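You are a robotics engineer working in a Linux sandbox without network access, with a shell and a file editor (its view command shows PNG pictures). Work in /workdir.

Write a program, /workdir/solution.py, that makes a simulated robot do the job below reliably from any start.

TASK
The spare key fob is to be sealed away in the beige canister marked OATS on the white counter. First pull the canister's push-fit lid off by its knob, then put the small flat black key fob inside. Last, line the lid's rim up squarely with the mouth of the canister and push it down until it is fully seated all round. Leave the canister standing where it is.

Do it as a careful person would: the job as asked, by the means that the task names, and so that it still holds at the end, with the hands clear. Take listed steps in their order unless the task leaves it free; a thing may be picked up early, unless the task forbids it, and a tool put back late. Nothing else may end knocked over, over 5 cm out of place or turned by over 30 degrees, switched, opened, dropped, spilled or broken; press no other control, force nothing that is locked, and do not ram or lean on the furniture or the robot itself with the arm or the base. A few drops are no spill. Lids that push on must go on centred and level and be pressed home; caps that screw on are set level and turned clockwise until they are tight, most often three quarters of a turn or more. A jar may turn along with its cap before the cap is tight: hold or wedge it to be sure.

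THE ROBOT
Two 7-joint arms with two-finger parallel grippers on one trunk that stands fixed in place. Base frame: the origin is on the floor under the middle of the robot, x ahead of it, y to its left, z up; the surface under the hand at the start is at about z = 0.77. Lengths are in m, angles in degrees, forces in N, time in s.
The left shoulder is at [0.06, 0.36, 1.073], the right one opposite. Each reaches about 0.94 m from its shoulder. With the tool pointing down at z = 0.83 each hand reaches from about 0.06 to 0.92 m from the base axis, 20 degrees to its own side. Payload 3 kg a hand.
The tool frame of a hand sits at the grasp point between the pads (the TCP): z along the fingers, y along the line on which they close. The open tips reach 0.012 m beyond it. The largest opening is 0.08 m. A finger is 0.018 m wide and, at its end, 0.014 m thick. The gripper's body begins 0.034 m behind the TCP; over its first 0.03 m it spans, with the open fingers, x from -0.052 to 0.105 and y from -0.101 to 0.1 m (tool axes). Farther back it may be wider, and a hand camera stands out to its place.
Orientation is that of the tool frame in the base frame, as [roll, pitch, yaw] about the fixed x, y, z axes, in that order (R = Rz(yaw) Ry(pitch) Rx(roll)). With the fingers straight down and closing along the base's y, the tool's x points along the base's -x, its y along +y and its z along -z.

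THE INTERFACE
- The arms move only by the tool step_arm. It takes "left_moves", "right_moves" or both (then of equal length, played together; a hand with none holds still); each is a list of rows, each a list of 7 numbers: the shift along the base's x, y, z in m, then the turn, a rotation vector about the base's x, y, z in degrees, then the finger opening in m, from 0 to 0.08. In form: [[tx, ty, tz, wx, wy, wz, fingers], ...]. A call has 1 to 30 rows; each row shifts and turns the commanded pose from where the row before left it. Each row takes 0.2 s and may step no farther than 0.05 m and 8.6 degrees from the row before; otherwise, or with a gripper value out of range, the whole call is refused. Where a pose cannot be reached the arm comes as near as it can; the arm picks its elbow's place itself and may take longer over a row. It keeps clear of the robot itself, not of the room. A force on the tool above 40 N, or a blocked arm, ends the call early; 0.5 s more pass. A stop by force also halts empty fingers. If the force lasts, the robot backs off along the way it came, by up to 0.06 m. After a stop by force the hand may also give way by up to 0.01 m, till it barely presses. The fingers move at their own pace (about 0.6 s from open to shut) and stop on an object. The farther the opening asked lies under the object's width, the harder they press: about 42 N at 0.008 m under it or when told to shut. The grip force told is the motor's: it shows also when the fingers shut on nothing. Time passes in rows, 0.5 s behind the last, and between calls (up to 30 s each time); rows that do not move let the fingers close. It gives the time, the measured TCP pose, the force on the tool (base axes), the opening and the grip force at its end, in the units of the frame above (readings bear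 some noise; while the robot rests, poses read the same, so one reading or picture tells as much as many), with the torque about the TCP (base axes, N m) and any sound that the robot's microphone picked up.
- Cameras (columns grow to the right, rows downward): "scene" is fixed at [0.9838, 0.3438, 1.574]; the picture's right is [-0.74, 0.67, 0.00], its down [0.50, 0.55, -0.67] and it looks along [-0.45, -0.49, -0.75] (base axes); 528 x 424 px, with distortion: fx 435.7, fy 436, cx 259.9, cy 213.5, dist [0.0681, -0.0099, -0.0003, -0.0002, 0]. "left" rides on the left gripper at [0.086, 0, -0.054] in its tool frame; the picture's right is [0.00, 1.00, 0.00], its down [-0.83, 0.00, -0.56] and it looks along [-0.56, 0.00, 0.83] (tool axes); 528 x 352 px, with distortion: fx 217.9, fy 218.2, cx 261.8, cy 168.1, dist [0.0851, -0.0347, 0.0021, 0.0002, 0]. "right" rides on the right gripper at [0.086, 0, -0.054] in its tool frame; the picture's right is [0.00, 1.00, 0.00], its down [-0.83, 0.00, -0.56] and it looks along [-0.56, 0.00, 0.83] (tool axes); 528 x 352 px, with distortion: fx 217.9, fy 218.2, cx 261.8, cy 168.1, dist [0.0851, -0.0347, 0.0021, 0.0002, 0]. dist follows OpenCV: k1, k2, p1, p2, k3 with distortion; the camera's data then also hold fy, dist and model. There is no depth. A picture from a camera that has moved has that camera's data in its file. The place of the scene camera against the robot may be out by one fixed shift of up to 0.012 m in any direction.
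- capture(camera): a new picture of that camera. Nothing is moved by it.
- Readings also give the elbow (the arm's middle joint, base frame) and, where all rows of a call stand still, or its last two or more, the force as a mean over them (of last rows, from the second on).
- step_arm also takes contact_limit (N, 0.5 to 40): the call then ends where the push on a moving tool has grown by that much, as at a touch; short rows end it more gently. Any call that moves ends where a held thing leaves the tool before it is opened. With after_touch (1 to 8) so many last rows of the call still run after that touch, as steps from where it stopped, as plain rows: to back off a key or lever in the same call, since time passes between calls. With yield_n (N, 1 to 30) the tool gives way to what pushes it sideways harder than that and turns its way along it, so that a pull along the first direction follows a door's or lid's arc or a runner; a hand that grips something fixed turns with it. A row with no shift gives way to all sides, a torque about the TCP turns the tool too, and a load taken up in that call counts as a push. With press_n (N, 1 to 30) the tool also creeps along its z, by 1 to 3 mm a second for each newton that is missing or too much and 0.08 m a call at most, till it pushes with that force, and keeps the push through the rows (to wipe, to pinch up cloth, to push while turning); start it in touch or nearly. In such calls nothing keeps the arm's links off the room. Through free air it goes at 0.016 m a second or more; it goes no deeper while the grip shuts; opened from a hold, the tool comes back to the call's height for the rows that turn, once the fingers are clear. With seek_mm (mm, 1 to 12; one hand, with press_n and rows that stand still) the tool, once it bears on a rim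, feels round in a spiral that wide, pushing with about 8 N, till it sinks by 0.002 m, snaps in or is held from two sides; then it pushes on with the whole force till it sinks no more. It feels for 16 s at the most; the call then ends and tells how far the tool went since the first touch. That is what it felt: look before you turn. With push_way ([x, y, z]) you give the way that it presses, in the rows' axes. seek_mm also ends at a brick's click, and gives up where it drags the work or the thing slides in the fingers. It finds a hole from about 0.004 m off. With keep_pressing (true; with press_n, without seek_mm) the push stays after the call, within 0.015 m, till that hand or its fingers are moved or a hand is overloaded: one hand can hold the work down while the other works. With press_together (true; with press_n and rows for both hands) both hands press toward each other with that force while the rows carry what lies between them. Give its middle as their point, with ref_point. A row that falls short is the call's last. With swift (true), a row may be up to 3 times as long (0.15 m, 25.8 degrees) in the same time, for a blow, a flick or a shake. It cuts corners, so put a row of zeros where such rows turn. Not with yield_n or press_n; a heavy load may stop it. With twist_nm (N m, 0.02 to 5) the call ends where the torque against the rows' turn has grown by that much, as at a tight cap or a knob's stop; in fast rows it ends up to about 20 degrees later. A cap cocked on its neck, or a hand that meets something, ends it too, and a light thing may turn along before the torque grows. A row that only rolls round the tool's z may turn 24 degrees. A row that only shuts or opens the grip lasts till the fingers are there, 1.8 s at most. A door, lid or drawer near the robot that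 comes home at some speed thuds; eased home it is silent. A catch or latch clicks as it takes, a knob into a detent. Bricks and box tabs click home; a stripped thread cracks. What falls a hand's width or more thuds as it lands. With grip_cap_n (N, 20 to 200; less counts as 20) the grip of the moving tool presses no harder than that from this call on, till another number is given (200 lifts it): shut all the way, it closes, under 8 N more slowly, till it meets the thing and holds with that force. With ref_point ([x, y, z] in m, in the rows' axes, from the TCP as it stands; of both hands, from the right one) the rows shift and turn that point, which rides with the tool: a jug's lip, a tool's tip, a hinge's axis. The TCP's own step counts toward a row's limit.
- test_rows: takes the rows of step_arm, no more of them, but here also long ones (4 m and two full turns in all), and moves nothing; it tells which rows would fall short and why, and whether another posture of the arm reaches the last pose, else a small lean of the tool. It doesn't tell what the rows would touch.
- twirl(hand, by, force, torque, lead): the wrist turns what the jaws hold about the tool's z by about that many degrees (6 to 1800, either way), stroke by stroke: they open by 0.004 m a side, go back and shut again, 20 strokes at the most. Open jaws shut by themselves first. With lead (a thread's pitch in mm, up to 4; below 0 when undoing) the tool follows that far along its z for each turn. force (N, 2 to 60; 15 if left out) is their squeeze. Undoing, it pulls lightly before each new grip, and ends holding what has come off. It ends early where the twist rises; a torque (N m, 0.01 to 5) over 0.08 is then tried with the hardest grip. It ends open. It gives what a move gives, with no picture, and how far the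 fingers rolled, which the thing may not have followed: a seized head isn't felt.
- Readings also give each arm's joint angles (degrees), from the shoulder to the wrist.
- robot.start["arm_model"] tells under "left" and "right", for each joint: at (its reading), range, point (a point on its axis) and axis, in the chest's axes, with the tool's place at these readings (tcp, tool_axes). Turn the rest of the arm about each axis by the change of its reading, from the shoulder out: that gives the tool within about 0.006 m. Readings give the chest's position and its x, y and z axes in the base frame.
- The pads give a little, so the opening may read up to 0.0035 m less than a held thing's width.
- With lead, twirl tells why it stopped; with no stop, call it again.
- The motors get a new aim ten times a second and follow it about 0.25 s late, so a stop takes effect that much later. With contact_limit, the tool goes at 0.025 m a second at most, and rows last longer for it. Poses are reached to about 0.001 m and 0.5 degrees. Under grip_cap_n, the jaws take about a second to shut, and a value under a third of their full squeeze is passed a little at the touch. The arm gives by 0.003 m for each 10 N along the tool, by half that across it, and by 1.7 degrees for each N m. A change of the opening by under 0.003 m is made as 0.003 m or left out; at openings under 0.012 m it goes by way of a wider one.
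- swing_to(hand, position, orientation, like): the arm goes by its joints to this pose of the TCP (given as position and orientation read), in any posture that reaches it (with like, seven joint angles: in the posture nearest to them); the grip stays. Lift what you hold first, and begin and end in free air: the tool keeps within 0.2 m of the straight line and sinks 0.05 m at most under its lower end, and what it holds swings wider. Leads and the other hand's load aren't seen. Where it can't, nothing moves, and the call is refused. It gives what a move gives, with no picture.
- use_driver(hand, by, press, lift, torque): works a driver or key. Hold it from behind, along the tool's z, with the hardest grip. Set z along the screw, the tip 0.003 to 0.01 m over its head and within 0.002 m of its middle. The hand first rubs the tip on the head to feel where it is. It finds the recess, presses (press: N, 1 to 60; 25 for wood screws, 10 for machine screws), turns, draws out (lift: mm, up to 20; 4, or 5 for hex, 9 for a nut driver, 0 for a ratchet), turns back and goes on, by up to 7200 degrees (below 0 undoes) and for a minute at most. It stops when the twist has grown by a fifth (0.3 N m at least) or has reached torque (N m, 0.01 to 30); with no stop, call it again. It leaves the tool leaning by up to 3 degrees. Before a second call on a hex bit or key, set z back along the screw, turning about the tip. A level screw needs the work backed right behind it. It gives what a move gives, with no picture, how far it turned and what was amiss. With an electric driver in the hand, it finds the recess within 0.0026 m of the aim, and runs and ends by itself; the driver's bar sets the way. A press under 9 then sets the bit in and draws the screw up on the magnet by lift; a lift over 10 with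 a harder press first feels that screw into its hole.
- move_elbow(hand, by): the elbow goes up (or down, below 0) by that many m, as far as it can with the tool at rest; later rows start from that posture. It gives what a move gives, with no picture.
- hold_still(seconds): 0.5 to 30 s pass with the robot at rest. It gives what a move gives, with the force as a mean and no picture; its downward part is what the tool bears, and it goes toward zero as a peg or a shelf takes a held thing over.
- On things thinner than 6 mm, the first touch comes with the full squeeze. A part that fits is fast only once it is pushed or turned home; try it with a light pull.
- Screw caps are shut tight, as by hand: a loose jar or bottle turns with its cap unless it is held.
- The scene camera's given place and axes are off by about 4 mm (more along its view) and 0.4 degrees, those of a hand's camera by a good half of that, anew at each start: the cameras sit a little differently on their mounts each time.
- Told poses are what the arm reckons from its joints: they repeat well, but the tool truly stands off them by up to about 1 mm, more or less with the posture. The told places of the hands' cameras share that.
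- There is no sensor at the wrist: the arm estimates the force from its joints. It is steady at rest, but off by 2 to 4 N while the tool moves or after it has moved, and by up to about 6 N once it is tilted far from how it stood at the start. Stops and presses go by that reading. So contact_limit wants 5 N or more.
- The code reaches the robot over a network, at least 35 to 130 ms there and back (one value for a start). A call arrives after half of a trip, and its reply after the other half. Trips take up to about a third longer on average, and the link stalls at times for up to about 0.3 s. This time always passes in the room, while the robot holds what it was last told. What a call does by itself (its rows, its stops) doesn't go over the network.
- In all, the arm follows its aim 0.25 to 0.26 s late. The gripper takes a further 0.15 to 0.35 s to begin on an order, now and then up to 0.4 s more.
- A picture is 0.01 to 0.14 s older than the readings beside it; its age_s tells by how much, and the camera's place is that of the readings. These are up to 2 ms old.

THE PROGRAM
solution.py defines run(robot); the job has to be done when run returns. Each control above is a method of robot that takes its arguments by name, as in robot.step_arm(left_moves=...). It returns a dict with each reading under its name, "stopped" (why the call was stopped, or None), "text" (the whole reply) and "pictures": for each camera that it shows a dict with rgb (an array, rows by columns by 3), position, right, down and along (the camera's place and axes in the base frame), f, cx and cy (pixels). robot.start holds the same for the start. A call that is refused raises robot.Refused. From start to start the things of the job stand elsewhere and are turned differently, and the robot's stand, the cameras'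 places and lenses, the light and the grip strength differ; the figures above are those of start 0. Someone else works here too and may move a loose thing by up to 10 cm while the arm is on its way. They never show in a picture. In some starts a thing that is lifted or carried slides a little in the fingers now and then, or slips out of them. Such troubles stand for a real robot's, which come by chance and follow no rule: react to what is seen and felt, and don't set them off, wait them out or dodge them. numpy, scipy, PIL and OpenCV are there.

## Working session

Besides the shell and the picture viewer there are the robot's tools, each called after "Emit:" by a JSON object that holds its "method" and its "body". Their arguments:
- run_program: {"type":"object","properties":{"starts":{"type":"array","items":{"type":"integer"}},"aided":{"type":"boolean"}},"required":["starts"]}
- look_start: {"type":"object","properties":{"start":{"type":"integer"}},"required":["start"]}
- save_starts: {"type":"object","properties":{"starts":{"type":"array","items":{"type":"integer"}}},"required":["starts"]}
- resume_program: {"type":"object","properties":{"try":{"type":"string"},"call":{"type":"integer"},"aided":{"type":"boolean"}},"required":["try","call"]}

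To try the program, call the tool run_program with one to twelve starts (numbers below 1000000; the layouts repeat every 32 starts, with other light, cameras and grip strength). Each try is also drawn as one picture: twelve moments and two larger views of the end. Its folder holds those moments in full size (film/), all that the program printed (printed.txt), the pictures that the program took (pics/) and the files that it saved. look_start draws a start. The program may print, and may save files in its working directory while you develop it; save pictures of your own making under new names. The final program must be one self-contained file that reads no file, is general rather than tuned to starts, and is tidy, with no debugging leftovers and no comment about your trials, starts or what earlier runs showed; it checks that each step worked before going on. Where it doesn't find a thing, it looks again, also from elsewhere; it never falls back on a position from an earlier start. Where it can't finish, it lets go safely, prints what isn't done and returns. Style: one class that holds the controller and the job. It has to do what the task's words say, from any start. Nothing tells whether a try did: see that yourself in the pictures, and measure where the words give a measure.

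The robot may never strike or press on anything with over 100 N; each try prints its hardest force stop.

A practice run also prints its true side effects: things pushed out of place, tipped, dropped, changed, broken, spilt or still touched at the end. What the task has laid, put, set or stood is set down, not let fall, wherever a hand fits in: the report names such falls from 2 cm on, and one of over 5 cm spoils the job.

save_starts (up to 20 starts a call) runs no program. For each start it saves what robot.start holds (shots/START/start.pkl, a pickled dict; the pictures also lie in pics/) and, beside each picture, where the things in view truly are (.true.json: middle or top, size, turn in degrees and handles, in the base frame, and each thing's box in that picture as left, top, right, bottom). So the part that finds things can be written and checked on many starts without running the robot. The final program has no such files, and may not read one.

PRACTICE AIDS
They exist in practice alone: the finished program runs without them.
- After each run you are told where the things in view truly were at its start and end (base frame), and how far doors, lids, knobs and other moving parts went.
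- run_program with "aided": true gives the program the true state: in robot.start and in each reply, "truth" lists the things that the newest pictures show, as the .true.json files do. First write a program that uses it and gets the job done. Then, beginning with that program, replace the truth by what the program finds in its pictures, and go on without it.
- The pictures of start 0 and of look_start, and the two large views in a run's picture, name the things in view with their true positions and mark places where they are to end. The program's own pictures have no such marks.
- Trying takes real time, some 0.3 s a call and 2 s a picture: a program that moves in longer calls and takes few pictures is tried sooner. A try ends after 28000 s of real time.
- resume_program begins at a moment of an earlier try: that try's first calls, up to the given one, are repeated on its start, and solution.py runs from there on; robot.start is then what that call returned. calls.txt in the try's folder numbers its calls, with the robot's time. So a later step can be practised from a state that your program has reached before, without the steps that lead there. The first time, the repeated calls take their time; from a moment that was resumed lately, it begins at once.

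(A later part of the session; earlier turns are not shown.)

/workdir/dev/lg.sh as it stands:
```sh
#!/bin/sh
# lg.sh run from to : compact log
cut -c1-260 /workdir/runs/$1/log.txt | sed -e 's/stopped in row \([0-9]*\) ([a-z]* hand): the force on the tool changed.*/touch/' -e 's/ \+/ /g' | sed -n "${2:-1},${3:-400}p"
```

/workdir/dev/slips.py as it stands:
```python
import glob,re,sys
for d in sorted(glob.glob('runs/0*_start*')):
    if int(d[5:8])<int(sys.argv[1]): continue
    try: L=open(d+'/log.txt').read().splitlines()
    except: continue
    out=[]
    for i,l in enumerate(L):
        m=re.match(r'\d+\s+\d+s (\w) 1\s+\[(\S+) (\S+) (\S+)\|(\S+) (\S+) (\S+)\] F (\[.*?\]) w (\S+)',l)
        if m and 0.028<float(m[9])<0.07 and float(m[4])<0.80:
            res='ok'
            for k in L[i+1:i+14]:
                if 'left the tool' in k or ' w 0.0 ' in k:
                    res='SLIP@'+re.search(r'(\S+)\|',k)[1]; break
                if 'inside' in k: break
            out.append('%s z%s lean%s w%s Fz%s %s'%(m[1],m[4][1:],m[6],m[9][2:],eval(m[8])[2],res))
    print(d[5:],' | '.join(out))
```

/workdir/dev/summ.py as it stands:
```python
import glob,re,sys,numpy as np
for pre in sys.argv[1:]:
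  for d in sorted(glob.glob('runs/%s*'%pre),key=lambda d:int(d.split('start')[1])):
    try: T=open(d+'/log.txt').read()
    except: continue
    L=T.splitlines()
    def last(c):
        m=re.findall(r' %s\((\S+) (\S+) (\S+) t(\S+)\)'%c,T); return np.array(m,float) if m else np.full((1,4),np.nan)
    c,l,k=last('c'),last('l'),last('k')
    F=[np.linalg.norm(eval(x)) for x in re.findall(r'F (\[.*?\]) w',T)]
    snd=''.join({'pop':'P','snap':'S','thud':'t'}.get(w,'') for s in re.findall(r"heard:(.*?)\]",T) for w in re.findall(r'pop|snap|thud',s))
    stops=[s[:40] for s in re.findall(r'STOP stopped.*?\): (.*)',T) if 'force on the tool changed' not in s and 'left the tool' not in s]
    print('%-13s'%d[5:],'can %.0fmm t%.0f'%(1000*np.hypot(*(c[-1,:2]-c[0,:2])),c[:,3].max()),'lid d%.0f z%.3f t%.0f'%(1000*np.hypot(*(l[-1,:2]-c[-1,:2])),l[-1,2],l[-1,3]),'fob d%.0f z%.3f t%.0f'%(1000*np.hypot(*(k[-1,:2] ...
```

Emit:
{"method": "run_program", "body": {"starts": [76,77,78,79,80,81,82,83,84,85,86,87], "aided": true}}

```text
start 76: the program ran to its end; ended at 121 s after 88 calls; force stops 0; side effects: none; picture: runs/018_start76/film.png
truly, at the start (base frame, m): canister middle [0.726, -0.165, 0.837], turned 11.0 degrees; key fob middle [0.791, -0.006, 0.776], turned 45.0 degrees; lid middle [0.726, -0.165, 0.913], turned 11.0 degrees; plant stake middle [0.509, -0.325, 0.772], turned -132.0 degrees
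truly, at the end (base frame, m): canister middle [0.726, -0.164, 0.837], turned 11.0 degrees; key fob middle [0.725, -0.165, 0.78], turned 26.0 degrees; lid middle [0.726, -0.164, 0.912], turned 11.0 degrees; plant stake middle [0.509, -0.325, 0.772], turned -132.0 degrees; power bank middle [0.608, -0.417, 0.778], turned -133.0 degrees
truly, parts that move: litter bin lid turns from 0 (shut) to 80 (open) degrees: -0 at the start, -0 to -0 on the way, -0 at the end
Done: the fob is in the canister and the lid is pressed home.
calls 88 sim 121.4 cpu 6

start 77: the program ran to its end; ended at 126 s after 90 calls; force stops 0; side effects: none; picture: runs/018_start77/film.png
truly, at the start (base frame, m): canister middle [0.67, -0.157, 0.837], turned 59.0 degrees; key fob middle [0.785, -0.017, 0.776], turned 158.0 degrees; lid middle [0.67, -0.157, 0.913], turned 59.0 degrees; plant stake middle [0.509, -0.325, 0.772], turned -132.0 degrees; power bank middle [0.608, -0.417, 0.778], turned -133.0 degrees
truly, at the end (base frame, m): canister middle [0.67, -0.157, 0.837], turned 59.0 degrees; key fob middle [0.665, -0.154, 0.78], turned 148.0 degrees; lid middle [0.67, -0.157, 0.912], turned 60.0 degrees; plant stake middle [0.509, -0.325, 0.772], turned -132.0 degrees; power bank middle [0.608, -0.417, 0.778], turned -133.0 degrees
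truly, parts that move: litter bin lid turns from 0 (shut) to 80 (open) degrees: -0 at the start, -0 to -0 on the way, -0 at the end
Done: the fob is in the canister and the lid is pressed home.
calls 90 sim 126.3 cpu 7

start 78: the program ran to its end; ended at 158 s after 105 calls; force stops 0; side effects: none; picture: runs/018_start78/film.png
truly, at the start (base frame, m): canister middle [0.795, -0.107, 0.837], turned -178.0 degrees; key fob middle [0.875, 0.124, 0.776], turned 135.0 degrees; lid middle [0.795, -0.107, 0.913], turned -178.0 degrees; plant stake middle [0.58, -0.325, 0.772], turned -132.0 degrees; power bank middle [0.679, -0.417, 0.778], turned -133.0 degrees
truly, at the end (base frame, m): canister middle [0.794, -0.107, 0.837], turned -178.0 degrees; key fob middle [0.799, -0.113, 0.78], turned 128.0 degrees; plant stake middle [0.58, -0.325, 0.772], turned -132.0 degrees
truly, parts that move: litter bin lid turns from 0 (shut) to 80 (open) degrees: -0 at the start, -0 to -0 on the way, -0 at the end; litter bin clasp turns from 0 (shut) to 80 (open) degrees: -0 at the start, -0 to -0 on the way, -0 at the end
Done: the fob is in the canister and the lid is pressed home.
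calls 105 sim 157.4 cpu 11

start 79: the program ran to its end; ended at 138 s after 91 calls; force stops 0; side effects: none; picture: runs/018_start79/film.png
truly, at the start (base frame, m): canister middle [0.645, -0.158, 0.837], turned 153.0 degrees; key fob middle [0.8, 0.039, 0.776], turned 120.0 degrees; lid middle [0.645, -0.158, 0.913], turned 153.0 degrees
truly, at the end (base frame, m): canister middle [0.646, -0.158, 0.837], turned 153.0 degrees; key fob middle [0.643, -0.154, 0.78], turned 137.0 degrees; lid middle [0.646, -0.158, 0.912], turned 79.0 degrees; plant stake middle [0.544, -0.361, 0.772], turned -132.0 degrees
truly, parts that move: litter bin lid turns from 0 (shut) to 80 (open) degrees: -0 at the start, -0 to -0 on the way, -0 at the end
Done: the fob is in the canister and the lid is pressed home.
calls 91 sim 138.0 cpu 6

start 80: the program ran to its end; ended at 220 s after 137 calls; force stops 0; side effects: none; picture: runs/018_start80/film.png
truly, at the start (base frame, m): canister middle [0.737, -0.127, 0.837], turned 1.0 degrees; key fob middle [0.824, -0.012, 0.776], turned 84.0 degrees; lid middle [0.737, -0.127, 0.913], turned 1.0 degrees; plant stake middle [0.544, -0.361, 0.772], turned -132.0 degrees; power bank middle [0.643, -0.453, 0.778], turned -133.0 degrees
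truly, at the end (base frame, m): canister middle [0.737, -0.127, 0.837], turned 1.0 degrees; key fob middle [0.738, -0.127, 0.78], turned 150.0 degrees; plant stake middle [0.544, -0.361, 0.772], turned -132.0 degrees
truly, parts that move: litter bin lid turns from 0 (shut) to 80 (open) degrees: -0 at the start, -0 to -0 on the way, -0 at the end
Trouble: there is no clear way to reach the fob.
Done: the fob is in the canister and the lid is pressed home.
calls 137 sim 220.3 cpu 25

start 81: the program ran to its end; ended at 131 s after 88 calls; force stops 0; side effects: none; picture: runs/018_start81/film.png
truly, at the start (base frame, m): canister middle [0.63, -0.053, 0.837], turned -116.0 degrees; key fob middle [0.795, 0.17, 0.776], turned 36.0 degrees; paper towel roll middle [0.863, -0.24, 0.918], turned -135.0 degrees; lid middle [0.63, -0.053, 0.913], turned -116.0 degrees; paper towel stand middle [0.863, -0.24, 0.95], turned -95.0 degrees; power bank middle [0.573, -0.382, 0.778], turned -133.0 degrees; plant stake middle [0.474, -0.29, 0.772], turned -132.0 degrees; trash bag box middle [0.704, -0.562, 0.842], turned -139.0 degrees
truly, at the end (base frame, m): canister middle [0.629, -0.053, 0.837], turned -116.0 degrees; key fob middle [0.629, -0.053, 0.78], turned -17.0 degrees; power bank middle [0.573, -0.382, 0.778], turned -133.0 degrees; plant stake middle [0.473, -0.291, 0.772], turned -132.0 degrees; lid middle [0.629, -0.053, 0.913], turned -116.0 degrees
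truly, parts that move: litter bin lid turns from 0 (shut) to 80 (open) degrees: -0 at the start, -0 to -0 on the way, -0 at the end; litter bin clasp turns from 0 (shut) to 80 (open) degrees: -0 at the start, -0 to -0 on the way, -0 at the end
Done: the fob is in the canister and the lid is pressed home.
calls 88 sim 131.1 cpu 6

start 82: the program ran to its end; ended at 142 s after 91 calls; force stops 0; side effects: none; picture: runs/018_start82/film.png
truly, at the start (base frame, m): canister middle [0.703, -0.083, 0.837], turned 169.0 degrees; key fob middle [0.899, 0.22, 0.776], turned 57.0 degrees; lid middle [0.703, -0.083, 0.913], turned 169.0 degrees; plant stake middle [0.545, -0.29, 0.772], turned -132.0 degrees; power bank middle [0.644, -0.382, 0.778], turned -133.0 degrees
truly, at the end (base frame, m): canister middle [0.703, -0.082, 0.837], turned 169.0 degrees; key fob middle [0.715, -0.077, 0.78], turned 146.0 degrees; plant stake middle [0.545, -0.29, 0.772], turned -132.0 degrees
truly, parts that move: litter bin lid turns from 0 (shut) to 80 (open) degrees: -0 at the start, -0 to -0 on the way, -0 at the end; litter bin clasp turns from 0 (shut) to 80 (open) degrees: -0 at the start, -0 to -0 on the way, -0 at the end
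Done: the fob is in the canister and the lid is pressed home.
calls 91 sim 141.6 cpu 11

start 83: the program ran to its end; ended at 172 s after 113 calls; force stops 0; side effects: none; picture: runs/018_start83/film.png
truly, at the start (base frame, m): canister middle [0.791, -0.097, 0.837], turned -8.0 degrees; key fob middle [0.878, 0.048, 0.776], turned -147.0 degrees; plant stake middle [0.544, -0.361, 0.772], turned -132.0 degrees
truly, at the end (base frame, m): canister middle [0.792, -0.096, 0.837], turned -8.0 degrees; key fob middle [0.803, -0.106, 0.78], turned -121.0 degrees; plant stake middle [0.544, -0.361, 0.772], turned -132.0 degrees
truly, parts that move: litter bin lid turns from 0 (shut) to 80 (open) degrees: -0 at the start, -0 to -0 on the way, -0 at the end; litter bin clasp turns from 0 (shut) to 80 (open) degrees: -0 at the start, -0 to -0 on the way, -0 at the end
Trouble: the fob is not to be seen.
Done: the fob is in the canister and the lid is pressed home.
calls 113 sim 171.5 cpu 16

start 84: the program ran to its end; ended at 173 s after 108 calls; force stops 0; side effects: none; picture: runs/018_start84/film.png
truly, at the start (base frame, m): canister middle [0.781, -0.105, 0.837], turned -143.0 degrees; key fob middle [0.875, 0.079, 0.776], turned -100.0 degrees; plant stake middle [0.544, -0.29, 0.772], turned -132.0 degrees; lid middle [0.781, -0.105, 0.913], turned -143.0 degrees; power bank middle [0.643, -0.382, 0.778], turned -133.0 degrees
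truly, at the end (base frame, m): canister middle [0.781, -0.104, 0.837], turned -143.0 degrees; key fob middle [0.786, -0.105, 0.78], turned -40.0 degrees; plant stake middle [0.544, -0.29, 0.772], turned -132.0 degrees
truly, parts that move: litter bin lid turns from 0 (shut) to 80 (open) degrees: -0 at the start, -0 to -0 on the way, -0 at the end
Done: the fob is in the canister and the lid is pressed home.
calls 108 sim 173.1 cpu 15

start 85: the program ran to its end; ended at 157 s after 96 calls; force stops 0; side effects: none; picture: runs/018_start85/film.png
truly, at the start (base frame, m): canister middle [0.769, -0.068, 0.837], turned -146.0 degrees; key fob middle [0.901, 0.123, 0.776], turned -161.0 degrees; lid middle [0.769, -0.068, 0.913], turned -146.0 degrees; plant stake middle [0.58, -0.254, 0.772], turned -132.0 degrees; power bank middle [0.679, -0.346, 0.778], turned -133.0 degrees
truly, at the end (base frame, m): canister middle [0.769, -0.068, 0.837], turned -146.0 degrees; key fob middle [0.777, -0.056, 0.78], turned -16.0 degrees
truly, parts that move: litter bin lid turns from 0 (shut) to 80 (open) degrees: -0 at the start, -0 to -0 on the way, -0 at the end
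Done: the fob is in the canister and the lid is pressed home.
calls 96 sim 156.5 cpu 14

start 86: the program ran to its end; ended at 134 s after 90 calls; force stops 0; side effects: none; picture: runs/018_start86/film.png
truly, at the start (base frame, m): canister middle [0.679, -0.122, 0.837], turned -139.0 degrees; key fob middle [0.749, -0.018, 0.776], turned -144.0 degrees; lid middle [0.679, -0.122, 0.913], turned -139.0 degrees; paper towel roll middle [0.898, -0.276, 0.918], turned -135.0 degrees; plant stake middle [0.509, -0.325, 0.772], turned -132.0 degrees; power bank middle [0.608, -0.417, 0.778], turned -133.0 degrees
truly, at the end (base frame, m): canister middle [0.679, -0.12, 0.837], turned -139.0 degrees; key fob middle [0.673, -0.116, 0.78], turned -38.0 degrees; lid middle [0.68, -0.12, 0.912], turned -139.0 degrees; plant stake middle [0.509, -0.325, 0.772], turned -132.0 degrees; power bank middle [0.608, -0.417, 0.778], turned -133.0 degrees
truly, parts that move: litter bin lid turns from 0 (shut) to 80 (open) degrees: -0 at the start, -0 to -0 on the way, -0 at the end
Done: the fob is in the canister and the lid is pressed home.
calls 90 sim 133.5 cpu 7

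start 87: the program ran to its end; ended at 165 s after 112 calls; force stops 0; side effects: none; picture: runs/018_start87/film.png
truly, at the start (base frame, m): canister middle [0.792, -0.089, 0.837], turned -22.0 degrees; key fob middle [0.771, 0.083, 0.776], turned -114.0 degrees; plant stake middle [0.58, -0.255, 0.772], turned -132.0 degrees; power bank middle [0.679, -0.346, 0.778], turned -133.0 degrees
truly, at the end (base frame, m): canister middle [0.791, -0.089, 0.837], turned -21.0 degrees; key fob middle [0.797, -0.088, 0.78], turned 8.0 degrees
truly, parts that move: litter bin lid turns from 0 (shut) to 80 (open) degrees: -0 at the start, -0 to -0 on the way, -0 at the end
Trouble: the lid slipped from the fingers.
Done: the fob is in the canister and the lid is pressed home.
calls 112 sim 164.8 cpu 7
```

```bash
cd /workdir; python dev/summ.py 018; grep -h "inside" runs/018_*/log.txt | awk '{print $2,$3,$NF}' | tr '\n' ';'
```

```text
018_start76   can 1mm t0 lid d0 z0.912 t0 fob d1 z0.780 t0 F19 PtS drags 0 chooses 6 trouble 0 
018_start77   can 0mm t0 lid d0 z0.912 t0 fob d6 z0.780 t0 F19 PS drags 0 chooses 6 trouble 0 
018_start78   can 1mm t0 lid d0 z0.913 t0 fob d8 z0.780 t0 F18 PtS drags 0 chooses 9 trouble 0 
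018_start79   can 1mm t0 lid d0 z0.912 t0 fob d5 z0.780 t0 F19 PtSPS drags 0 chooses 6 trouble 0 
018_start80   can 0mm t0 lid d0 z0.913 t0 fob d1 z0.780 t0 F19 PtS drags 1 chooses 10 trouble 1 
018_start81   can 1mm t0 lid d0 z0.913 t0 fob d0 z0.780 t0 F16 PtS drags 0 chooses 6 trouble 0 
018_start82   can 1mm t0 lid d0 z0.912 t0 fob d13 z0.780 t0 F18 PS drags 0 chooses 6 trouble 0 
018_start83   can 1mm t0 lid d0 z0.912 t0 fob d15 z0.780 t0 F20 PtS drags 0 chooses 7 trouble 1 
018_start84   can 1mm t0 lid d0 z0.913 t0 fob d5 z0.780 t0 F15 PtS drags 1 chooses 7 trouble 0 
018_start85   can 0mm t0 lid d0 z0.913 t0 fob d14 z0.780 t0 F19 PS drags 0 chooses 6 trouble 0 
018_start86   can 2mm t0 lid d1 z0.912 t0 fob d7 z0.780 t0 F19 PtS drags 0 chooses 6 trouble 0 
018_start87   can 1mm t0 lid d0 z0.913 t0 fob d6 z0.780 t0 F16 PS drags 0 chooses 7 trouble 1 
True 246 104;True 258 100;False 41 28;True 312 124;True 221 80;True 177 78;True 256 110;True 177 112;True 69 49;True 88 49;True 161 64;True 228 80;True 140 70;
```

```bash
cd /workdir; echo == 79; n=$(grep -n "snap" runs/018_start79/log.txt | head -1 | cut -d: -f1); dev/lg.sh 018_start79 $((n-3)) $((n+28)) | grep -v capture | sed -e 's/ k(.*//' -e 's/c([^)]*)//' | cut -c1-170; echo == 83; n=$(grep -n "TROUBLE" runs/018_start83/log.txt | head -1 | cut -d: -f1); dev/lg.sh 018_start83 $((n-14)) $((n+8)) | cut -c1-190; echo == 81; grep -A1 "set the lid" runs/018_start81/log.txt
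```

```text
== 79
64 108s r 1 [0.6459 -0.1583 0.9528|34.1 0.3 -0.2] F [-1.0, 0.4, 0.9] w 0.019 q7 -17.6  l(0.645 -0.159 0.932 t0)
65 111s r 10 c [0.6461 -0.1583 0.9352|34.1 0.3 -0.1] F [-0.2, 0.3, 3.5] w 0.019 q7 -17.9  l(0.645 -0.159 0.914 t0)
66 112s r 1 [0.6462 -0.1582 0.9351|34.1 0.3 -0.1] F [-0.3, 0.2, 5.6] w 0.019 q7 -17.9  l(0.645 -0.159 0.914 t0)
67 112s r 1 [0.6461 -0.1582 0.9340|34.1 0.3 -0.1] F [-1.0, -0.6, 7.3] w 0.019 q7 -17.9 ['heard: snap']  l(0.645 -0.159 0.913 t0)
68 113s r 1 [0.6462 -0.1582 0.9340|34.1 0.3 -0.1] F [-2.2, -1.0, 9.8] w 0.019 q7 -17.9  l(0.645 -0.159 0.913 t0)
69 114s r 1 [0.6462 -0.1582 0.9340|34.1 0.3 -0.1] F [-3.5, -1.5, 13.7] w 0.019 q7 -17.9  l(0.645 -0.159 0.913 t0)
70 115s r 1 [0.6470 -0.1578 0.9331|34.1 0.1 -0.1] F [-2.9, -1.0, 13.5] w 0.019 q7 -17.9 ['heard: pop']  l(0.645 -0.158 0.912 t0)
71 116s r 1 [0.6470 -0.1578 0.9331|34.1 0.1 -0.1] F [-2.4, -0.5, 16.5] w 0.019 q7 -17.9 ['heard: snap']  l(0.645 -0.158 0.912 t0)
72 118s r 1 [0.6468 -0.1579 0.9330|34.1 0.1 -0.1] F [0.6, 0.1, 1.4] w 0.025 q7 -17.8  l(0.645 -0.158 0.912 t0)
73 119s r 3 [0.6461 -0.1583 0.9825|34.1 0.2 -0.1] F [1.5, 0.9, 0.7] w 0.025 q7 -17.2  l(0.645 -0.158 0.912 t0)
74 119s r 1 [0.6467 -0.1579 0.9898|34.1 0.1 -0.1] F [1.8, 0.5, 0.2] w 0.025 q7 -17.1  l(0.645 -0.158 0.912 t0)
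 see lid closed right [0.6461 -0.1591 0.9297|0.0 0.1 0.0] 433/433 err mm [ 1.1 -1.1 0.7]
76 121s r 1 [0.6467 -0.1578 0.9897|34.1 0.1 -0.1] F [1.7, 0.5, 0.4] w 0.0 q7 -17.1  l(0.645 -0.158 0.912 t0)
77 123s r 7 c [0.6458 -0.1599 0.9568|34.1 0.1 -0.1] F [1.6, 1.2, 1.2] w 0.0 q7 -17.5  l(0.645 -0.158 0.912 t0)
78 125s r 5 c [0.6459 -0.1585 0.9480|34.1 0.1 -0.1] F [1.6, 1.6, 1.2] w 0.0 q7 -17.5  l(0.645 -0.158 0.912 t0)
79 126s r 1 [0.6458 -0.1586 0.9471|34.1 0.1 -0.1] F [0.7, 1.0, 2.2] w 0.0 q7 -17.5  l(0.645 -0.158 0.912 t0)
80 126s r 1 [0.6458 -0.1586 0.9471|34.1 0.1 -0.1] F [0.4, 0.9, 4.9] w 0.0 q7 -17.5  l(0.645 -0.158 0.912 t0)
81 127s r 1 [0.6460 -0.1586 0.9471|34.1 0.2 -0.1] F [-0.6, 0.6, 8.3] w 0.0 q7 -17.5  l(0.645 -0.158 0.912 t0)
82 128s r 1 [0.6462 -0.1585 0.9471|34.1 0.2 -0.1] F [-1.5, 0.2, 10.7] w 0.0 q7 -17.5  l(0.646 -0.158 0.912 t0)
83 129s r 1 [0.6468 -0.1582 0.9467|34.1 0.3 -0.1] F [-2.2, 0.0, 13.6] w 0.0 q7 -17.5  l(0.646 -0.158 0.912 t0)
84 129s r 1 [0.6473 -0.1580 0.9466|34.1 0.3 -0.1] F [-1.4, 0.2, 14.9] w 0.0 q7 -17.5  l(0.647 -0.158 0.912 t0)
85 130s r 1 [0.6474 -0.1581 0.9467|34.1 0.4 -0.2] F [-2.8, 0.0, 19.1] w 0.0 q7 -17.5  l(0.647 -0.158 0.912 t0)
86 132s r 5 [0.6449 -0.1594 0.9809|34.1 -0.2 -0.1] F [0.9, 1.4, -0.3] w 0.0 q7 -17.0  l(0.646 -0.158 0.912 t0)
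87 132s r 1 [0.6462 -0.1583 0.9898|34.1 -0.2 -0.1] F [-0.4, 0.3, -1.0] w 0.0 q7 -16.8  l(0.646 -0.158 0.912 t0)
88 134s r 1 [0.6461 -0.1584 0.9899|34.1 -0.2 -0.1] F [-0.5, 0.5, -0.6] w 0.0797 q7 -16.9  l(0.646 -0.158 0.912 t0)
 see lid closed right [0.6473 -0.1585 0.9296|0.0 0.2 0.0] 468/468 err mm [ 1.3 -0.5 0.6]
90 136s r 0 [0.6461 -0.1584 0.9898|34.1 -0.2 -0.1] F [-0.4, 0.4, -0.7] w 0.0797 q7 -16.9  l(0.646 -0.158 0.912 t0)
91 138s r 9 [0.4793 -0.3607 1.1996|24.6 0.2 0.2] F [2.0, -0.4, 0.7] w 0.0797 q7 -18.4  l(0.646 -0.158 0.912 t0)
mount {'left': [-0.9, -1.4, 4.1], 'right': [1.3, -0.4, -0.5]}
== 83
22 capture right
 see lid lying right [0.6348 -0.1885 0.8082|14.7 -1.0 -0.0] 246/246 err mm [ 0.8 -1.5 -0.8]
 strokes []
 CHOOSE reach the fob {'left': 11.77, 'right': inf}
23 45s r 8 [0.4810 -0.3604 1.1997|24.9 0.1 0.1] F [-1.1, 0.9, 0.2] w 0.0259 q7 -25.5 c(0.791 -0.097 0.837 t0) l(0.634 -0.187 0.792 t0) k(0.878 0.048 0.776 t0)
 -> left [0.8769 0.0477 0.7872|122.9 -45.0 0.0] [ 0.712 101.064]
25 51s l 27 [0.8760 0.0480 0.9917|123.1 -45.0 0.2] F [-2.3, 0.8, -0.7] w 0.0799 q7 117.4 c(0.791 -0.097 0.837 t0) l(0.634 -0.187 0.792 t0) k(0.878 0.048 0.776 t0)
26 capture left
 see fob flat left [0.8776 0.0472 0.7761|32.3 -0.0 -0.0] 136/136 err mm [-0.4 -0.8 0.1]
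27 58s l 30 c [0.8766 0.0476 0.8428|122.3 -45.1 -0.1] F [-2.0, 0.4, -2.3] w 0.0799 q7 108.2 c(0.791 -0.097 0.837 t0) l(0.634 -0.187 0.792 t0) k(0.826 0.047 0.776 t0)
28 60s l 7 c [0.8764 0.0480 0.8089|122.3 -45.1 -0.1] F [-0.8, 0.1, -0.8] w 0.0799 q7 107.0 c(0.791 -0.097 0.837 t0) l(0.634 -0.187 0.792 t0) k(0.801 0.046 0.776 t0)
29 capture left
30 capture right
31 capture scene
TROUBLE RuntimeError: the fob is not to be seen ['run', 'put_fob_in', 'take', 'approach', 'locate']
32 62s r 0 [0.4810 -0.3599 1.1998|24.9 0.1 0.1] F [-0.8, 0.7, 0.1] w 0.0259 q7 -25.5 c(0.791 -0.097 0.837 t0) l(0.634 -0.187 0.792 t0) k(0.801 0.046 0.776 t0)
33 69s l 30 [0.5209 0.3588 1.1997|-25.3 0.1 0.1] F [-0.5, -1.2, -0.4] w 0.0799 q7 -21.1 c(0.791 -0.097 0.837 t0) l(0.634 -0.187 0.792 t0) k(0.801 0.046 0.776 t0)
34 70s l 1 [0.4818 0.3585 1.2005|-25.1 0.1 0.1] F [-1.4, 0.1, -0.1] w 0.0799 q7 -19.5 c(0.791 -0.097 0.837 t0) l(0.634 -0.187 0.792 t0) k(0.801 0.046 0.776 t0)
35 72s l 1 [0.4788 0.3606 1.2004|-25.1 0.1 0.2] F [-1.2, 0.1, 1.5] w 0.0799 q7 -19.6 c(0.791 -0.097 0.837 t0) l(0.634 -0.187 0.792 t0) k(0.801 0.046 0.776 t0)
36 capture right
 see lid lying right [0.6345 -0.1892 0.8089|0.0 0.1 0.2] 109/109 err mm [ 0.5 -2.2 -0.1]
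37 capture right
38 capture left
== 81
  CHOOSE set the lid down {'left': 3.95}
    -> left [0.5860 -0.2040 0.8122|63.5 0.3 -0.0] [  0.686 110.735]
```

Emit:
{"method": "run_program", "body": {"starts": [88,89,90,91,92,93,94,95,115,116,117,123], "aided": true}}

```text
start 88: the program ran to its end; ended at 366 s after 206 calls; force stops 0; side effects: none; picture: runs/019_start88/film.png
truly, at the start (base frame, m): canister middle [0.753, -0.169, 0.837], turned -48.0 degrees; key fob middle [0.845, 0.012, 0.776], turned 45.0 degrees; lid middle [0.753, -0.169, 0.913], turned -48.0 degrees
truly, at the end (base frame, m): canister middle [0.755, -0.169, 0.837], turned -47.0 degrees; key fob middle [0.754, -0.165, 0.78], turned -62.0 degrees; plant stake middle [0.509, -0.325, 0.772], turned -132.0 degrees; lid middle [0.755, -0.169, 0.912], turned -31.0 degrees; power bank middle [0.608, -0.417, 0.778], turned -133.0 degrees
truly, parts that move: litter bin lid turns from 0 (shut) to 80 (open) degrees: -0 at the start, -0 to -0 on the way, -0 at the end; litter bin clasp turns from 0 (shut) to 80 (open) degrees: -0 at the start, -0 to -0 on the way, -0 at the end
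Trouble: the fob slipped from the fingers.
Trouble: the fob slipped from the fingers.
Trouble: the fob slipped from the fingers.
Trouble: the fob slipped from the fingers.
Done: the fob is in the canister and the lid is pressed home.
calls 206 sim 366.2 cpu 36

start 89: the program ran to its end; ended at 127 s after 90 calls; force stops 0; side effects: none; picture: runs/019_start89/film.png
truly, at the start (base frame, m): canister middle [0.699, -0.024, 0.837], turned -123.0 degrees; key fob middle [0.82, 0.185, 0.776], turned -75.0 degrees; plant stake middle [0.509, -0.254, 0.772], turned -132.0 degrees; lid middle [0.699, -0.024, 0.913], turned -123.0 degrees; power bank middle [0.608, -0.346, 0.778], turned -133.0 degrees
truly, at the end (base frame, m): canister middle [0.698, -0.024, 0.837], turned -122.0 degrees; key fob middle [0.695, -0.025, 0.78], turned -43.0 degrees; power bank middle [0.608, -0.346, 0.778], turned -133.0 degrees; plant stake middle [0.509, -0.254, 0.772], turned -132.0 degrees
truly, parts that move: litter bin lid turns from 0 (shut) to 80 (open) degrees: -0 at the start, -0 to -0 on the way, -0 at the end; litter bin clasp turns from 0 (shut) to 80 (open) degrees: -0 at the start, -0 to -0 on the way, -0 at the end
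Done: the fob is in the canister and the lid is pressed home.
calls 90 sim 126.9 cpu 6

start 90: the program ran to its end; ended at 139 s after 92 calls; force stops 0; side effects: none; picture: runs/019_start90/film.png
truly, at the start (base frame, m): canister middle [0.82, -0.003, 0.837], turned -32.0 degrees; key fob middle [0.762, 0.108, 0.776], turned -16.0 degrees; plant stake middle [0.545, -0.219, 0.772], turned -132.0 degrees; power bank middle [0.644, -0.311, 0.778], turned -133.0 degrees; lid middle [0.82, -0.003, 0.913], turned -32.0 degrees
truly, at the end (base frame, m): canister middle [0.821, -0.003, 0.837], turned -32.0 degrees; key fob middle [0.827, -0.008, 0.78], turned -26.0 degrees
truly, parts that move: litter bin lid turns from 0 (shut) to 80 (open) degrees: -0 at the start, -0 to -0 on the way, -0 at the end
Done: the fob is in the canister and the lid is pressed home.
calls 92 sim 138.8 cpu 5

start 91: the program ran to its end; ended at 164 s after 106 calls; force stops 0; side effects: none; picture: runs/019_start91/film.png
truly, at the start (base frame, m): canister middle [0.759, -0.133, 0.837], turned -130.0 degrees; key fob middle [0.905, 0.134, 0.776], turned 28.0 degrees; lid middle [0.759, -0.133, 0.913], turned -130.0 degrees; plant stake middle [0.544, -0.29, 0.772], turned -132.0 degrees
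truly, at the end (base frame, m): canister middle [0.76, -0.133, 0.837], turned -130.0 degrees; key fob middle [0.755, -0.136, 0.78], turned -10.0 degrees; plant stake middle [0.544, -0.29, 0.772], turned -132.0 degrees
truly, parts that move: litter bin lid turns from 0 (shut) to 80 (open) degrees: -0 at the start, -0 to -0 on the way, -0 at the end; litter bin clasp turns from 0 (shut) to 80 (open) degrees: -0 at the start, -0 to -0 on the way, -0 at the end
Done: the fob is in the canister and the lid is pressed home.
calls 106 sim 164.2 cpu 14

start 92: the program ran to its end; ended at 136 s after 89 calls; force stops 0; side effects: none; picture: runs/019_start92/film.png
truly, at the start (base frame, m): canister middle [0.61, -0.084, 0.837], turned -144.0 degrees; key fob middle [0.798, 0.179, 0.776], turned 165.0 degrees; lid middle [0.61, -0.084, 0.913], turned -144.0 degrees; power bank middle [0.608, -0.346, 0.778], turned -133.0 degrees; plant stake middle [0.509, -0.254, 0.772], turned -132.0 degrees; trash bag box middle [0.739, -0.527, 0.842], turned -139.0 degrees; pack of folded trash bags middle [0.739, -0.527, 0.828], turned -139.0 degrees; paper towel roll middle [0.898, -0.205, 0.918], turned -135.0 degrees; paper towel stand middle [0.898, -0.205, 0.95], turned -95.0 degrees
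truly, at the end (base frame, m): canister middle [0.608, -0.083, 0.837], turned -144.0 degrees; lid middle [0.608, -0.083, 0.913], turned -85.0 degrees; power bank middle [0.608, -0.346, 0.778], turned -133.0 degrees; plant stake middle [0.509, -0.254, 0.772], turned -132.0 degrees
truly, parts that move: litter bin lid turns from 0 (shut) to 80 (open) degrees: -0 at the start, -0 to -0 on the way, -0 at the end
Done: the fob is in the canister and the lid is pressed home.
calls 89 sim 135.7 cpu 6

start 93: the program ran to its end; ended at 130 s after 90 calls; force stops 0; side effects: none; picture: runs/019_start93/film.png
truly, at the start (base frame, m): canister middle [0.689, -0.01, 0.837], turned -2.0 degrees; key fob middle [0.776, 0.165, 0.776], turned 160.0 degrees; lid middle [0.689, -0.01, 0.913], turned -2.0 degrees; paper towel roll middle [0.898, -0.205, 0.918], turned -135.0 degrees; power bank middle [0.608, -0.346, 0.778], turned -133.0 degrees; paper towel stand middle [0.898, -0.205, 0.95], turned -95.0 degrees; plant stake middle [0.509, -0.254, 0.772], turned -132.0 degrees
truly, at the end (base frame, m): canister middle [0.69, -0.01, 0.837], turned -2.0 degrees; key fob middle [0.689, -0.01, 0.78], turned 158.0 degrees; power bank middle [0.608, -0.346, 0.778], turned -133.0 degrees; plant stake middle [0.509, -0.254, 0.772], turned -132.0 degrees
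truly, parts that move: litter bin lid turns from 0 (shut) to 80 (open) degrees: -0 at the start, -0 to -0 on the way, -0 at the end; litter bin clasp turns from 0 (shut) to 80 (open) degrees: -0 at the start, -0 to -0 on the way, -0 at the end
Done: the fob is in the canister and the lid is pressed home.
calls 90 sim 130.4 cpu 6

start 94: the program ran to its end; ended at 133 s after 89 calls; force stops 0; side effects: none; picture: runs/019_start94/film.png
truly, at the start (base frame, m): canister middle [0.675, -0.178, 0.837], turned 32.0 degrees; key fob middle [0.829, 0.13, 0.776], turned 168.0 degrees; lid middle [0.675, -0.178, 0.913], turned 32.0 degrees; plant stake middle [0.544, -0.29, 0.772], turned -132.0 degrees; power bank middle [0.643, -0.382, 0.778], turned -133.0 degrees; paper towel roll middle [0.933, -0.24, 0.918], turned -135.0 degrees
truly, at the end (base frame, m): canister middle [0.675, -0.178, 0.837], turned 32.0 degrees; key fob middle [0.677, -0.18, 0.78], turned 79.0 degrees; lid middle [0.675, -0.178, 0.912], turned 33.0 degrees; plant stake middle [0.544, -0.29, 0.772], turned -132.0 degrees
truly, parts that move: litter bin lid turns from 0 (shut) to 80 (open) degrees: -0 at the start, -0 to -0 on the way, -0 at the end; litter bin clasp turns from 0 (shut) to 80 (open) degrees: -0 at the start, -0 to -0 on the way, -0 at the end
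Done: the fob is in the canister and the lid is pressed home.
calls 89 sim 132.9 cpu 6

start 95: the program ran to its end; ended at 131 s after 88 calls; force stops 0; side effects: none; picture: runs/019_start95/film.png
truly, at the start (base frame, m): canister middle [0.646, -0.214, 0.837], turned -28.0 degrees; key fob middle [0.676, -0.004, 0.776], turned -77.0 degrees; lid middle [0.646, -0.214, 0.913], turned -28.0 degrees; plant stake middle [0.509, -0.325, 0.772], turned -132.0 degrees; power bank middle [0.608, -0.417, 0.778], turned -133.0 degrees
truly, at the end (base frame, m): canister middle [0.647, -0.214, 0.837], turned -28.0 degrees; key fob middle [0.647, -0.214, 0.78], turned -126.0 degrees; lid middle [0.647, -0.214, 0.912], turned -28.0 degrees; plant stake middle [0.509, -0.325, 0.772], turned -132.0 degrees; power bank middle [0.608, -0.417, 0.778], turned -133.0 degrees
truly, parts that move: litter bin lid turns from 0 (shut) to 80 (open) degrees: -0 at the start, -0 to -0 on the way, -0 at the end
Done: the fob is in the canister and the lid is pressed home.
calls 88 sim 131.3 cpu 6

start 115: the program ran to its end; ended at 175 s after 110 calls; force stops 0; side effects: none; picture: runs/019_start115/film.png
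truly, at the start (base frame, m): canister middle [0.791, -0.097, 0.837], turned -8.0 degrees; key fob middle [0.878, 0.048, 0.776], turned -147.0 degrees; plant stake middle [0.544, -0.361, 0.772], turned -132.0 degrees; lid middle [0.791, -0.097, 0.913], turned -8.0 degrees; power bank middle [0.643, -0.453, 0.778], turned -133.0 degrees
truly, at the end (base frame, m): canister middle [0.792, -0.097, 0.837], turned -8.0 degrees; key fob middle [0.785, -0.108, 0.78], turned 10.0 degrees; plant stake middle [0.544, -0.361, 0.772], turned -132.0 degrees
truly, parts that move: litter bin lid turns from 0 (shut) to 80 (open) degrees: -0 at the start, -0 to -0 on the way, -0 at the end; litter bin clasp turns from 0 (shut) to 80 (open) degrees: -0 at the start, -0 to -0 on the way, -0 at the end
Done: the fob is in the canister and the lid is pressed home.
calls 110 sim 174.6 cpu 15

start 116: the program ran to its end; ended at 171 s after 106 calls; force stops 0; side effects: none; picture: runs/019_start116/film.png
truly, at the start (base frame, m): canister middle [0.781, -0.105, 0.837], turned -143.0 degrees; key fob middle [0.875, 0.079, 0.776], turned -100.0 degrees; plant stake middle [0.545, -0.29, 0.772], turned -132.0 degrees; power bank middle [0.644, -0.382, 0.778], turned -133.0 degrees; lid middle [0.781, -0.105, 0.913], turned -143.0 degrees
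truly, at the end (base frame, m): canister middle [0.78, -0.104, 0.837], turned -143.0 degrees; key fob middle [0.787, -0.108, 0.78], turned -33.0 degrees; plant stake middle [0.545, -0.29, 0.772], turned -132.0 degrees
truly, parts that move: litter bin lid turns from 0 (shut) to 80 (open) degrees: -0 at the start, -0 to -0 on the way, -0 at the end
Done: the fob is in the canister and the lid is pressed home.
calls 106 sim 171.4 cpu 15

start 117: the program ran to its end; ended at 150 s after 94 calls; force stops 0; side effects: none; picture: runs/019_start117/film.png
truly, at the start (base frame, m): canister middle [0.769, -0.068, 0.837], turned -146.0 degrees; key fob middle [0.901, 0.123, 0.776], turned -161.0 degrees; lid middle [0.769, -0.068, 0.913], turned -146.0 degrees; plant stake middle [0.58, -0.254, 0.772], turned -132.0 degrees; power bank middle [0.679, -0.346, 0.778], turned -133.0 degrees; paper towel roll middle [0.969, -0.205, 0.918], turned -135.0 degrees
truly, at the end (base frame, m): canister middle [0.769, -0.068, 0.837], turned -146.0 degrees; key fob middle [0.781, -0.073, 0.78], turned -49.0 degrees
truly, parts that move: litter bin lid turns from 0 (shut) to 80 (open) degrees: -0 at the start, -0 to -0 on the way, -0 at the end
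Done: the fob is in the canister and the lid is pressed home.
calls 94 sim 149.9 cpu 12

start 123: the program ran to its end; ended at 149 s after 97 calls; force stops 0; side effects: none; picture: runs/019_start123/film.png
truly, at the start (base frame, m): canister middle [0.759, -0.133, 0.837], turned -130.0 degrees; key fob middle [0.905, 0.135, 0.776], turned 28.0 degrees; lid middle [0.759, -0.133, 0.913], turned -130.0 degrees; power bank middle [0.644, -0.382, 0.778], turned -133.0 degrees; plant stake middle [0.545, -0.29, 0.772], turned -132.0 degrees; paper towel roll middle [0.933, -0.24, 0.918], turned -135.0 degrees
truly, at the end (base frame, m): canister middle [0.76, -0.132, 0.837], turned -130.0 degrees; key fob middle [0.762, -0.123, 0.78], turned 144.0 degrees; plant stake middle [0.545, -0.29, 0.772], turned -132.0 degrees
truly, parts that move: litter bin lid turns from 0 (shut) to 80 (open) degrees: -0 at the start, -0 to -0 on the way, -0 at the end; litter bin clasp turns from 0 (shut) to 80 (open) degrees: -0 at the start, -0 to -0 on the way, -0 at the end
Done: the fob is in the canister and the lid is pressed home.
calls 97 sim 149.1 cpu 13
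```

```bash
cd /workdir; python dev/summ.py 019; grep -h "inside" runs/019_*/log.txt | awk '{print $2,$3,$NF}' | tr '\n' ';'
```

```text
019_start88   can 2mm t0 lid d0 z0.912 t0 fob d4 z0.780 t0 F18 PttS drags 2 chooses 13 trouble 4 
019_start89   can 1mm t0 lid d0 z0.913 t0 fob d3 z0.780 t0 F18 PtS drags 0 chooses 6 trouble 0 
019_start90   can 1mm t0 lid d0 z0.913 t0 fob d8 z0.780 t0 F14 PtS drags 0 chooses 6 trouble 0 
019_start91   can 1mm t0 lid d1 z0.912 t0 fob d6 z0.780 t0 F18 PS drags 1 chooses 7 trouble 0 
019_start92   can 2mm t0 lid d0 z0.913 t0 fob d1 z0.780 t0 F17 PS drags 0 chooses 6 trouble 0 
019_start93   can 1mm t0 lid d1 z0.912 t0 fob d1 z0.780 t0 F16 PtS drags 0 chooses 6 trouble 0 
019_start94   can 0mm t0 lid d0 z0.912 t0 fob d3 z0.780 t0 F17 PS drags 0 chooses 6 trouble 0 
019_start95   can 1mm t0 lid d0 z0.912 t0 fob d0 z0.780 t0 F16 PS drags 0 chooses 6 trouble 0 
019_start115  can 1mm t0 lid d0 z0.913 t0 fob d13 z0.780 t0 F19 PS drags 1 chooses 7 trouble 0 
019_start116  can 1mm t0 lid d0 z0.913 t0 fob d8 z0.780 t0 F18 PS drags 1 chooses 7 trouble 0 
019_start117  can 0mm t0 lid d0 z0.912 t0 fob d13 z0.780 t0 F18 PS drags 0 chooses 6 trouble 0 
019_start123  can 1mm t0 lid d0 z0.912 t0 fob d9 z0.780 t0 F17 PS drags 0 chooses 7 trouble 0 
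True 99 32;True 103 58;True 158 93;True 135 48;True 240 91;True 243 97;True 120 67;True 254 101;True 257 105;True 240 101;True 138 63;True 240 110;
```

```bash
cd /workdir; grep -E -- "CHOOSE reach the fob|->|strokes|left the tool|w 0.03[0-9]* q7.*k\(0.[0-9]* -?0.[0-9]* 0.776|w 0.05[89]" runs/019_start88/log.txt | sed -e 's/ \+/ /g' -e 's/: the held.*one//' -e 's/c([^)]*) l([^)]*)//' -e 's/stopped in//' | cut -c1-190; python dev/slips.py 17 | grep SLIP
```

```text
 -> right [0.7551 -0.1716 0.9331|-54.8 2.0 0.0] [ 0.633 71.579]
 -> right [0.5701 -0.1883 0.8115|5.3 1.7 -0.0] [ 0.448 14.199]
 strokes [[-0.07, 0.03], [-0.06, 0.06]]
 CHOOSE reach the fob {'left': 2.43, 'right': 4.08}
 -> left [0.8478 0.0024 0.8002|-3.9 20.0 -20.0] [0.711 1.116]
 strokes []
 CHOOSE reach the fob {'left': 4.54, 'right': 2.62}
 -> right [0.7726 0.0422 0.7853|45.0 9.0 0.0] [ 0.707 -17.755]
49 96s r 1 [0.7709 0.0432 0.7826|45.3 9.1 0.0] F [-4.1, 0.7, 4.5] w 0.0344 q7 -14.4  k(0.770 0.043 0.776 t0)
51 99s r 10 [0.7714 0.0421 0.8721|44.8 9.0 -0.2] F [0.4, -0.9, -0.2] w 0.0 q7 -13.5 STOP  row 4 (right hand)  k(0.777 0.038 0.776 t0)
 strokes []
 CHOOSE reach the fob {'left': 4.89, 'right': 2.4}
 -> right [0.7767 0.0350 0.7857|53.2 12.0 0.0] [ 0.7 -29.328]
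67 126s r 1 [0.7783 0.0376 0.7831|52.9 12.0 0.3] F [0.0, -0.2, -0.5] w 0.0344 q7 -24.7  k(0.778 0.037 0.776 t0)
69 129s r 10 [0.7780 0.0375 0.8713|52.5 12.2 -0.3] F [0.0, -1.0, 1.0] w 0.0 q7 -23.3 STOP  row 4 (right hand)  k(0.782 0.033 0.776 t0)
 strokes []
 CHOOSE reach the fob {'left': 5.3, 'right': 2.49}
 -> right [0.7821 0.0311 0.7853|49.5 9.0 0.0] [ 0.711 -23.795]
85 156s r 1 [0.7833 0.0327 0.7829|46.6 9.0 0.0] F [-0.6, -1.4, 0.5] w 0.0344 q7 -17.1  k(0.783 0.032 0.776 t0)
86 158s r 6 [0.7827 0.0341 0.8001|46.6 9.0 -0.1] F [-1.7, -0.7, 1.1] w 0.0 q7 -16.9 STOP  row 6 (right hand)  k(0.784 0.033 0.776 t0)
 strokes []
 CHOOSE reach the fob {'left': 5.43, 'right': 2.72}
 -> right [0.7840 0.0300 0.7860|49.1 15.0 0.0] [ 0.696 -26.955]
 CHOOSE reach the fob {'left': 12.43, 'right': 8.49}
 -> right [0.8489 0.0231 0.7871|216.7 -30.0 0.0] [ 0.715 -199.041]
110 207s r 1 [0.8518 0.0242 0.7844|216.6 -30.0 0.0] F [-0.3, -2.0, -0.4] w 0.0346 q7 -199.4  k(0.862 0.031 0.776 t0)
112 210s r 10 [0.8509 0.0249 0.9283|216.2 -30.1 0.3] F [-0.5, -0.8, 0.6] w 0.0002 q7 -197.8 STOP  row 7 (right hand) ['heard: thud']  k(0.863 0.033 0.776 t0)
 strokes [[-0.07, 0.03], [-0.08, 0.0]]
 CHOOSE reach the fob {'left': 2.55, 'right': 5.38}
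 -> left [0.8695 0.0266 0.8002|17.9 20.0 -20.0] [ 0.713 32.418]
 strokes []
 CHOOSE reach the fob {'left': 4.7, 'right': 3.18}
 -> right [0.7919 0.0649 0.7863|32.8 18.0 0.0] [ 0.708 -3.625]
145 283s r 1 [0.7908 0.0651 0.7837|32.9 18.1 -0.0] F [0.1, 0.5, 2.1] w 0.0346 q7 1.1  k(0.790 0.064 0.776 t0)
 -> right [0.7554 -0.1699 0.8799|-64.6 0.0 0.0] [ 0.633 79.901]
 -> right [0.5710 -0.1888 0.8119|-1.5 0.0 0.0] [ 0.454 20. ]
 -> right [0.7547 -0.1701 0.9323|-46.4 -0.2 -0.1] [ 0.636 61.605]
017_start65 l z.7827 lean0.3 w034 Fz0.2 SLIP@0.9911 | l z.7831 lean3.2 w034 Fz-0.5 ok
017_start66 l z.7850 lean-39.3 w0345 Fz6.6 SLIP@0.9485 | l z.7842 lean15.2 w0345 Fz0.4 ok
019_start88 r z.7826 lean9.1 w0344 Fz4.5 SLIP@0.8721 | r z.7831 lean12.0 w0344 Fz-0.5 SLIP@0.8713 | r z.7829 lean9.0 w0344 Fz0.5 SLIP@0.8001 | r z.7844 lean-30.0 w0346 Fz-0.4 SLIP@0.9283 | r z.7837 lean18.1 w0346 Fz2.1 ok
```

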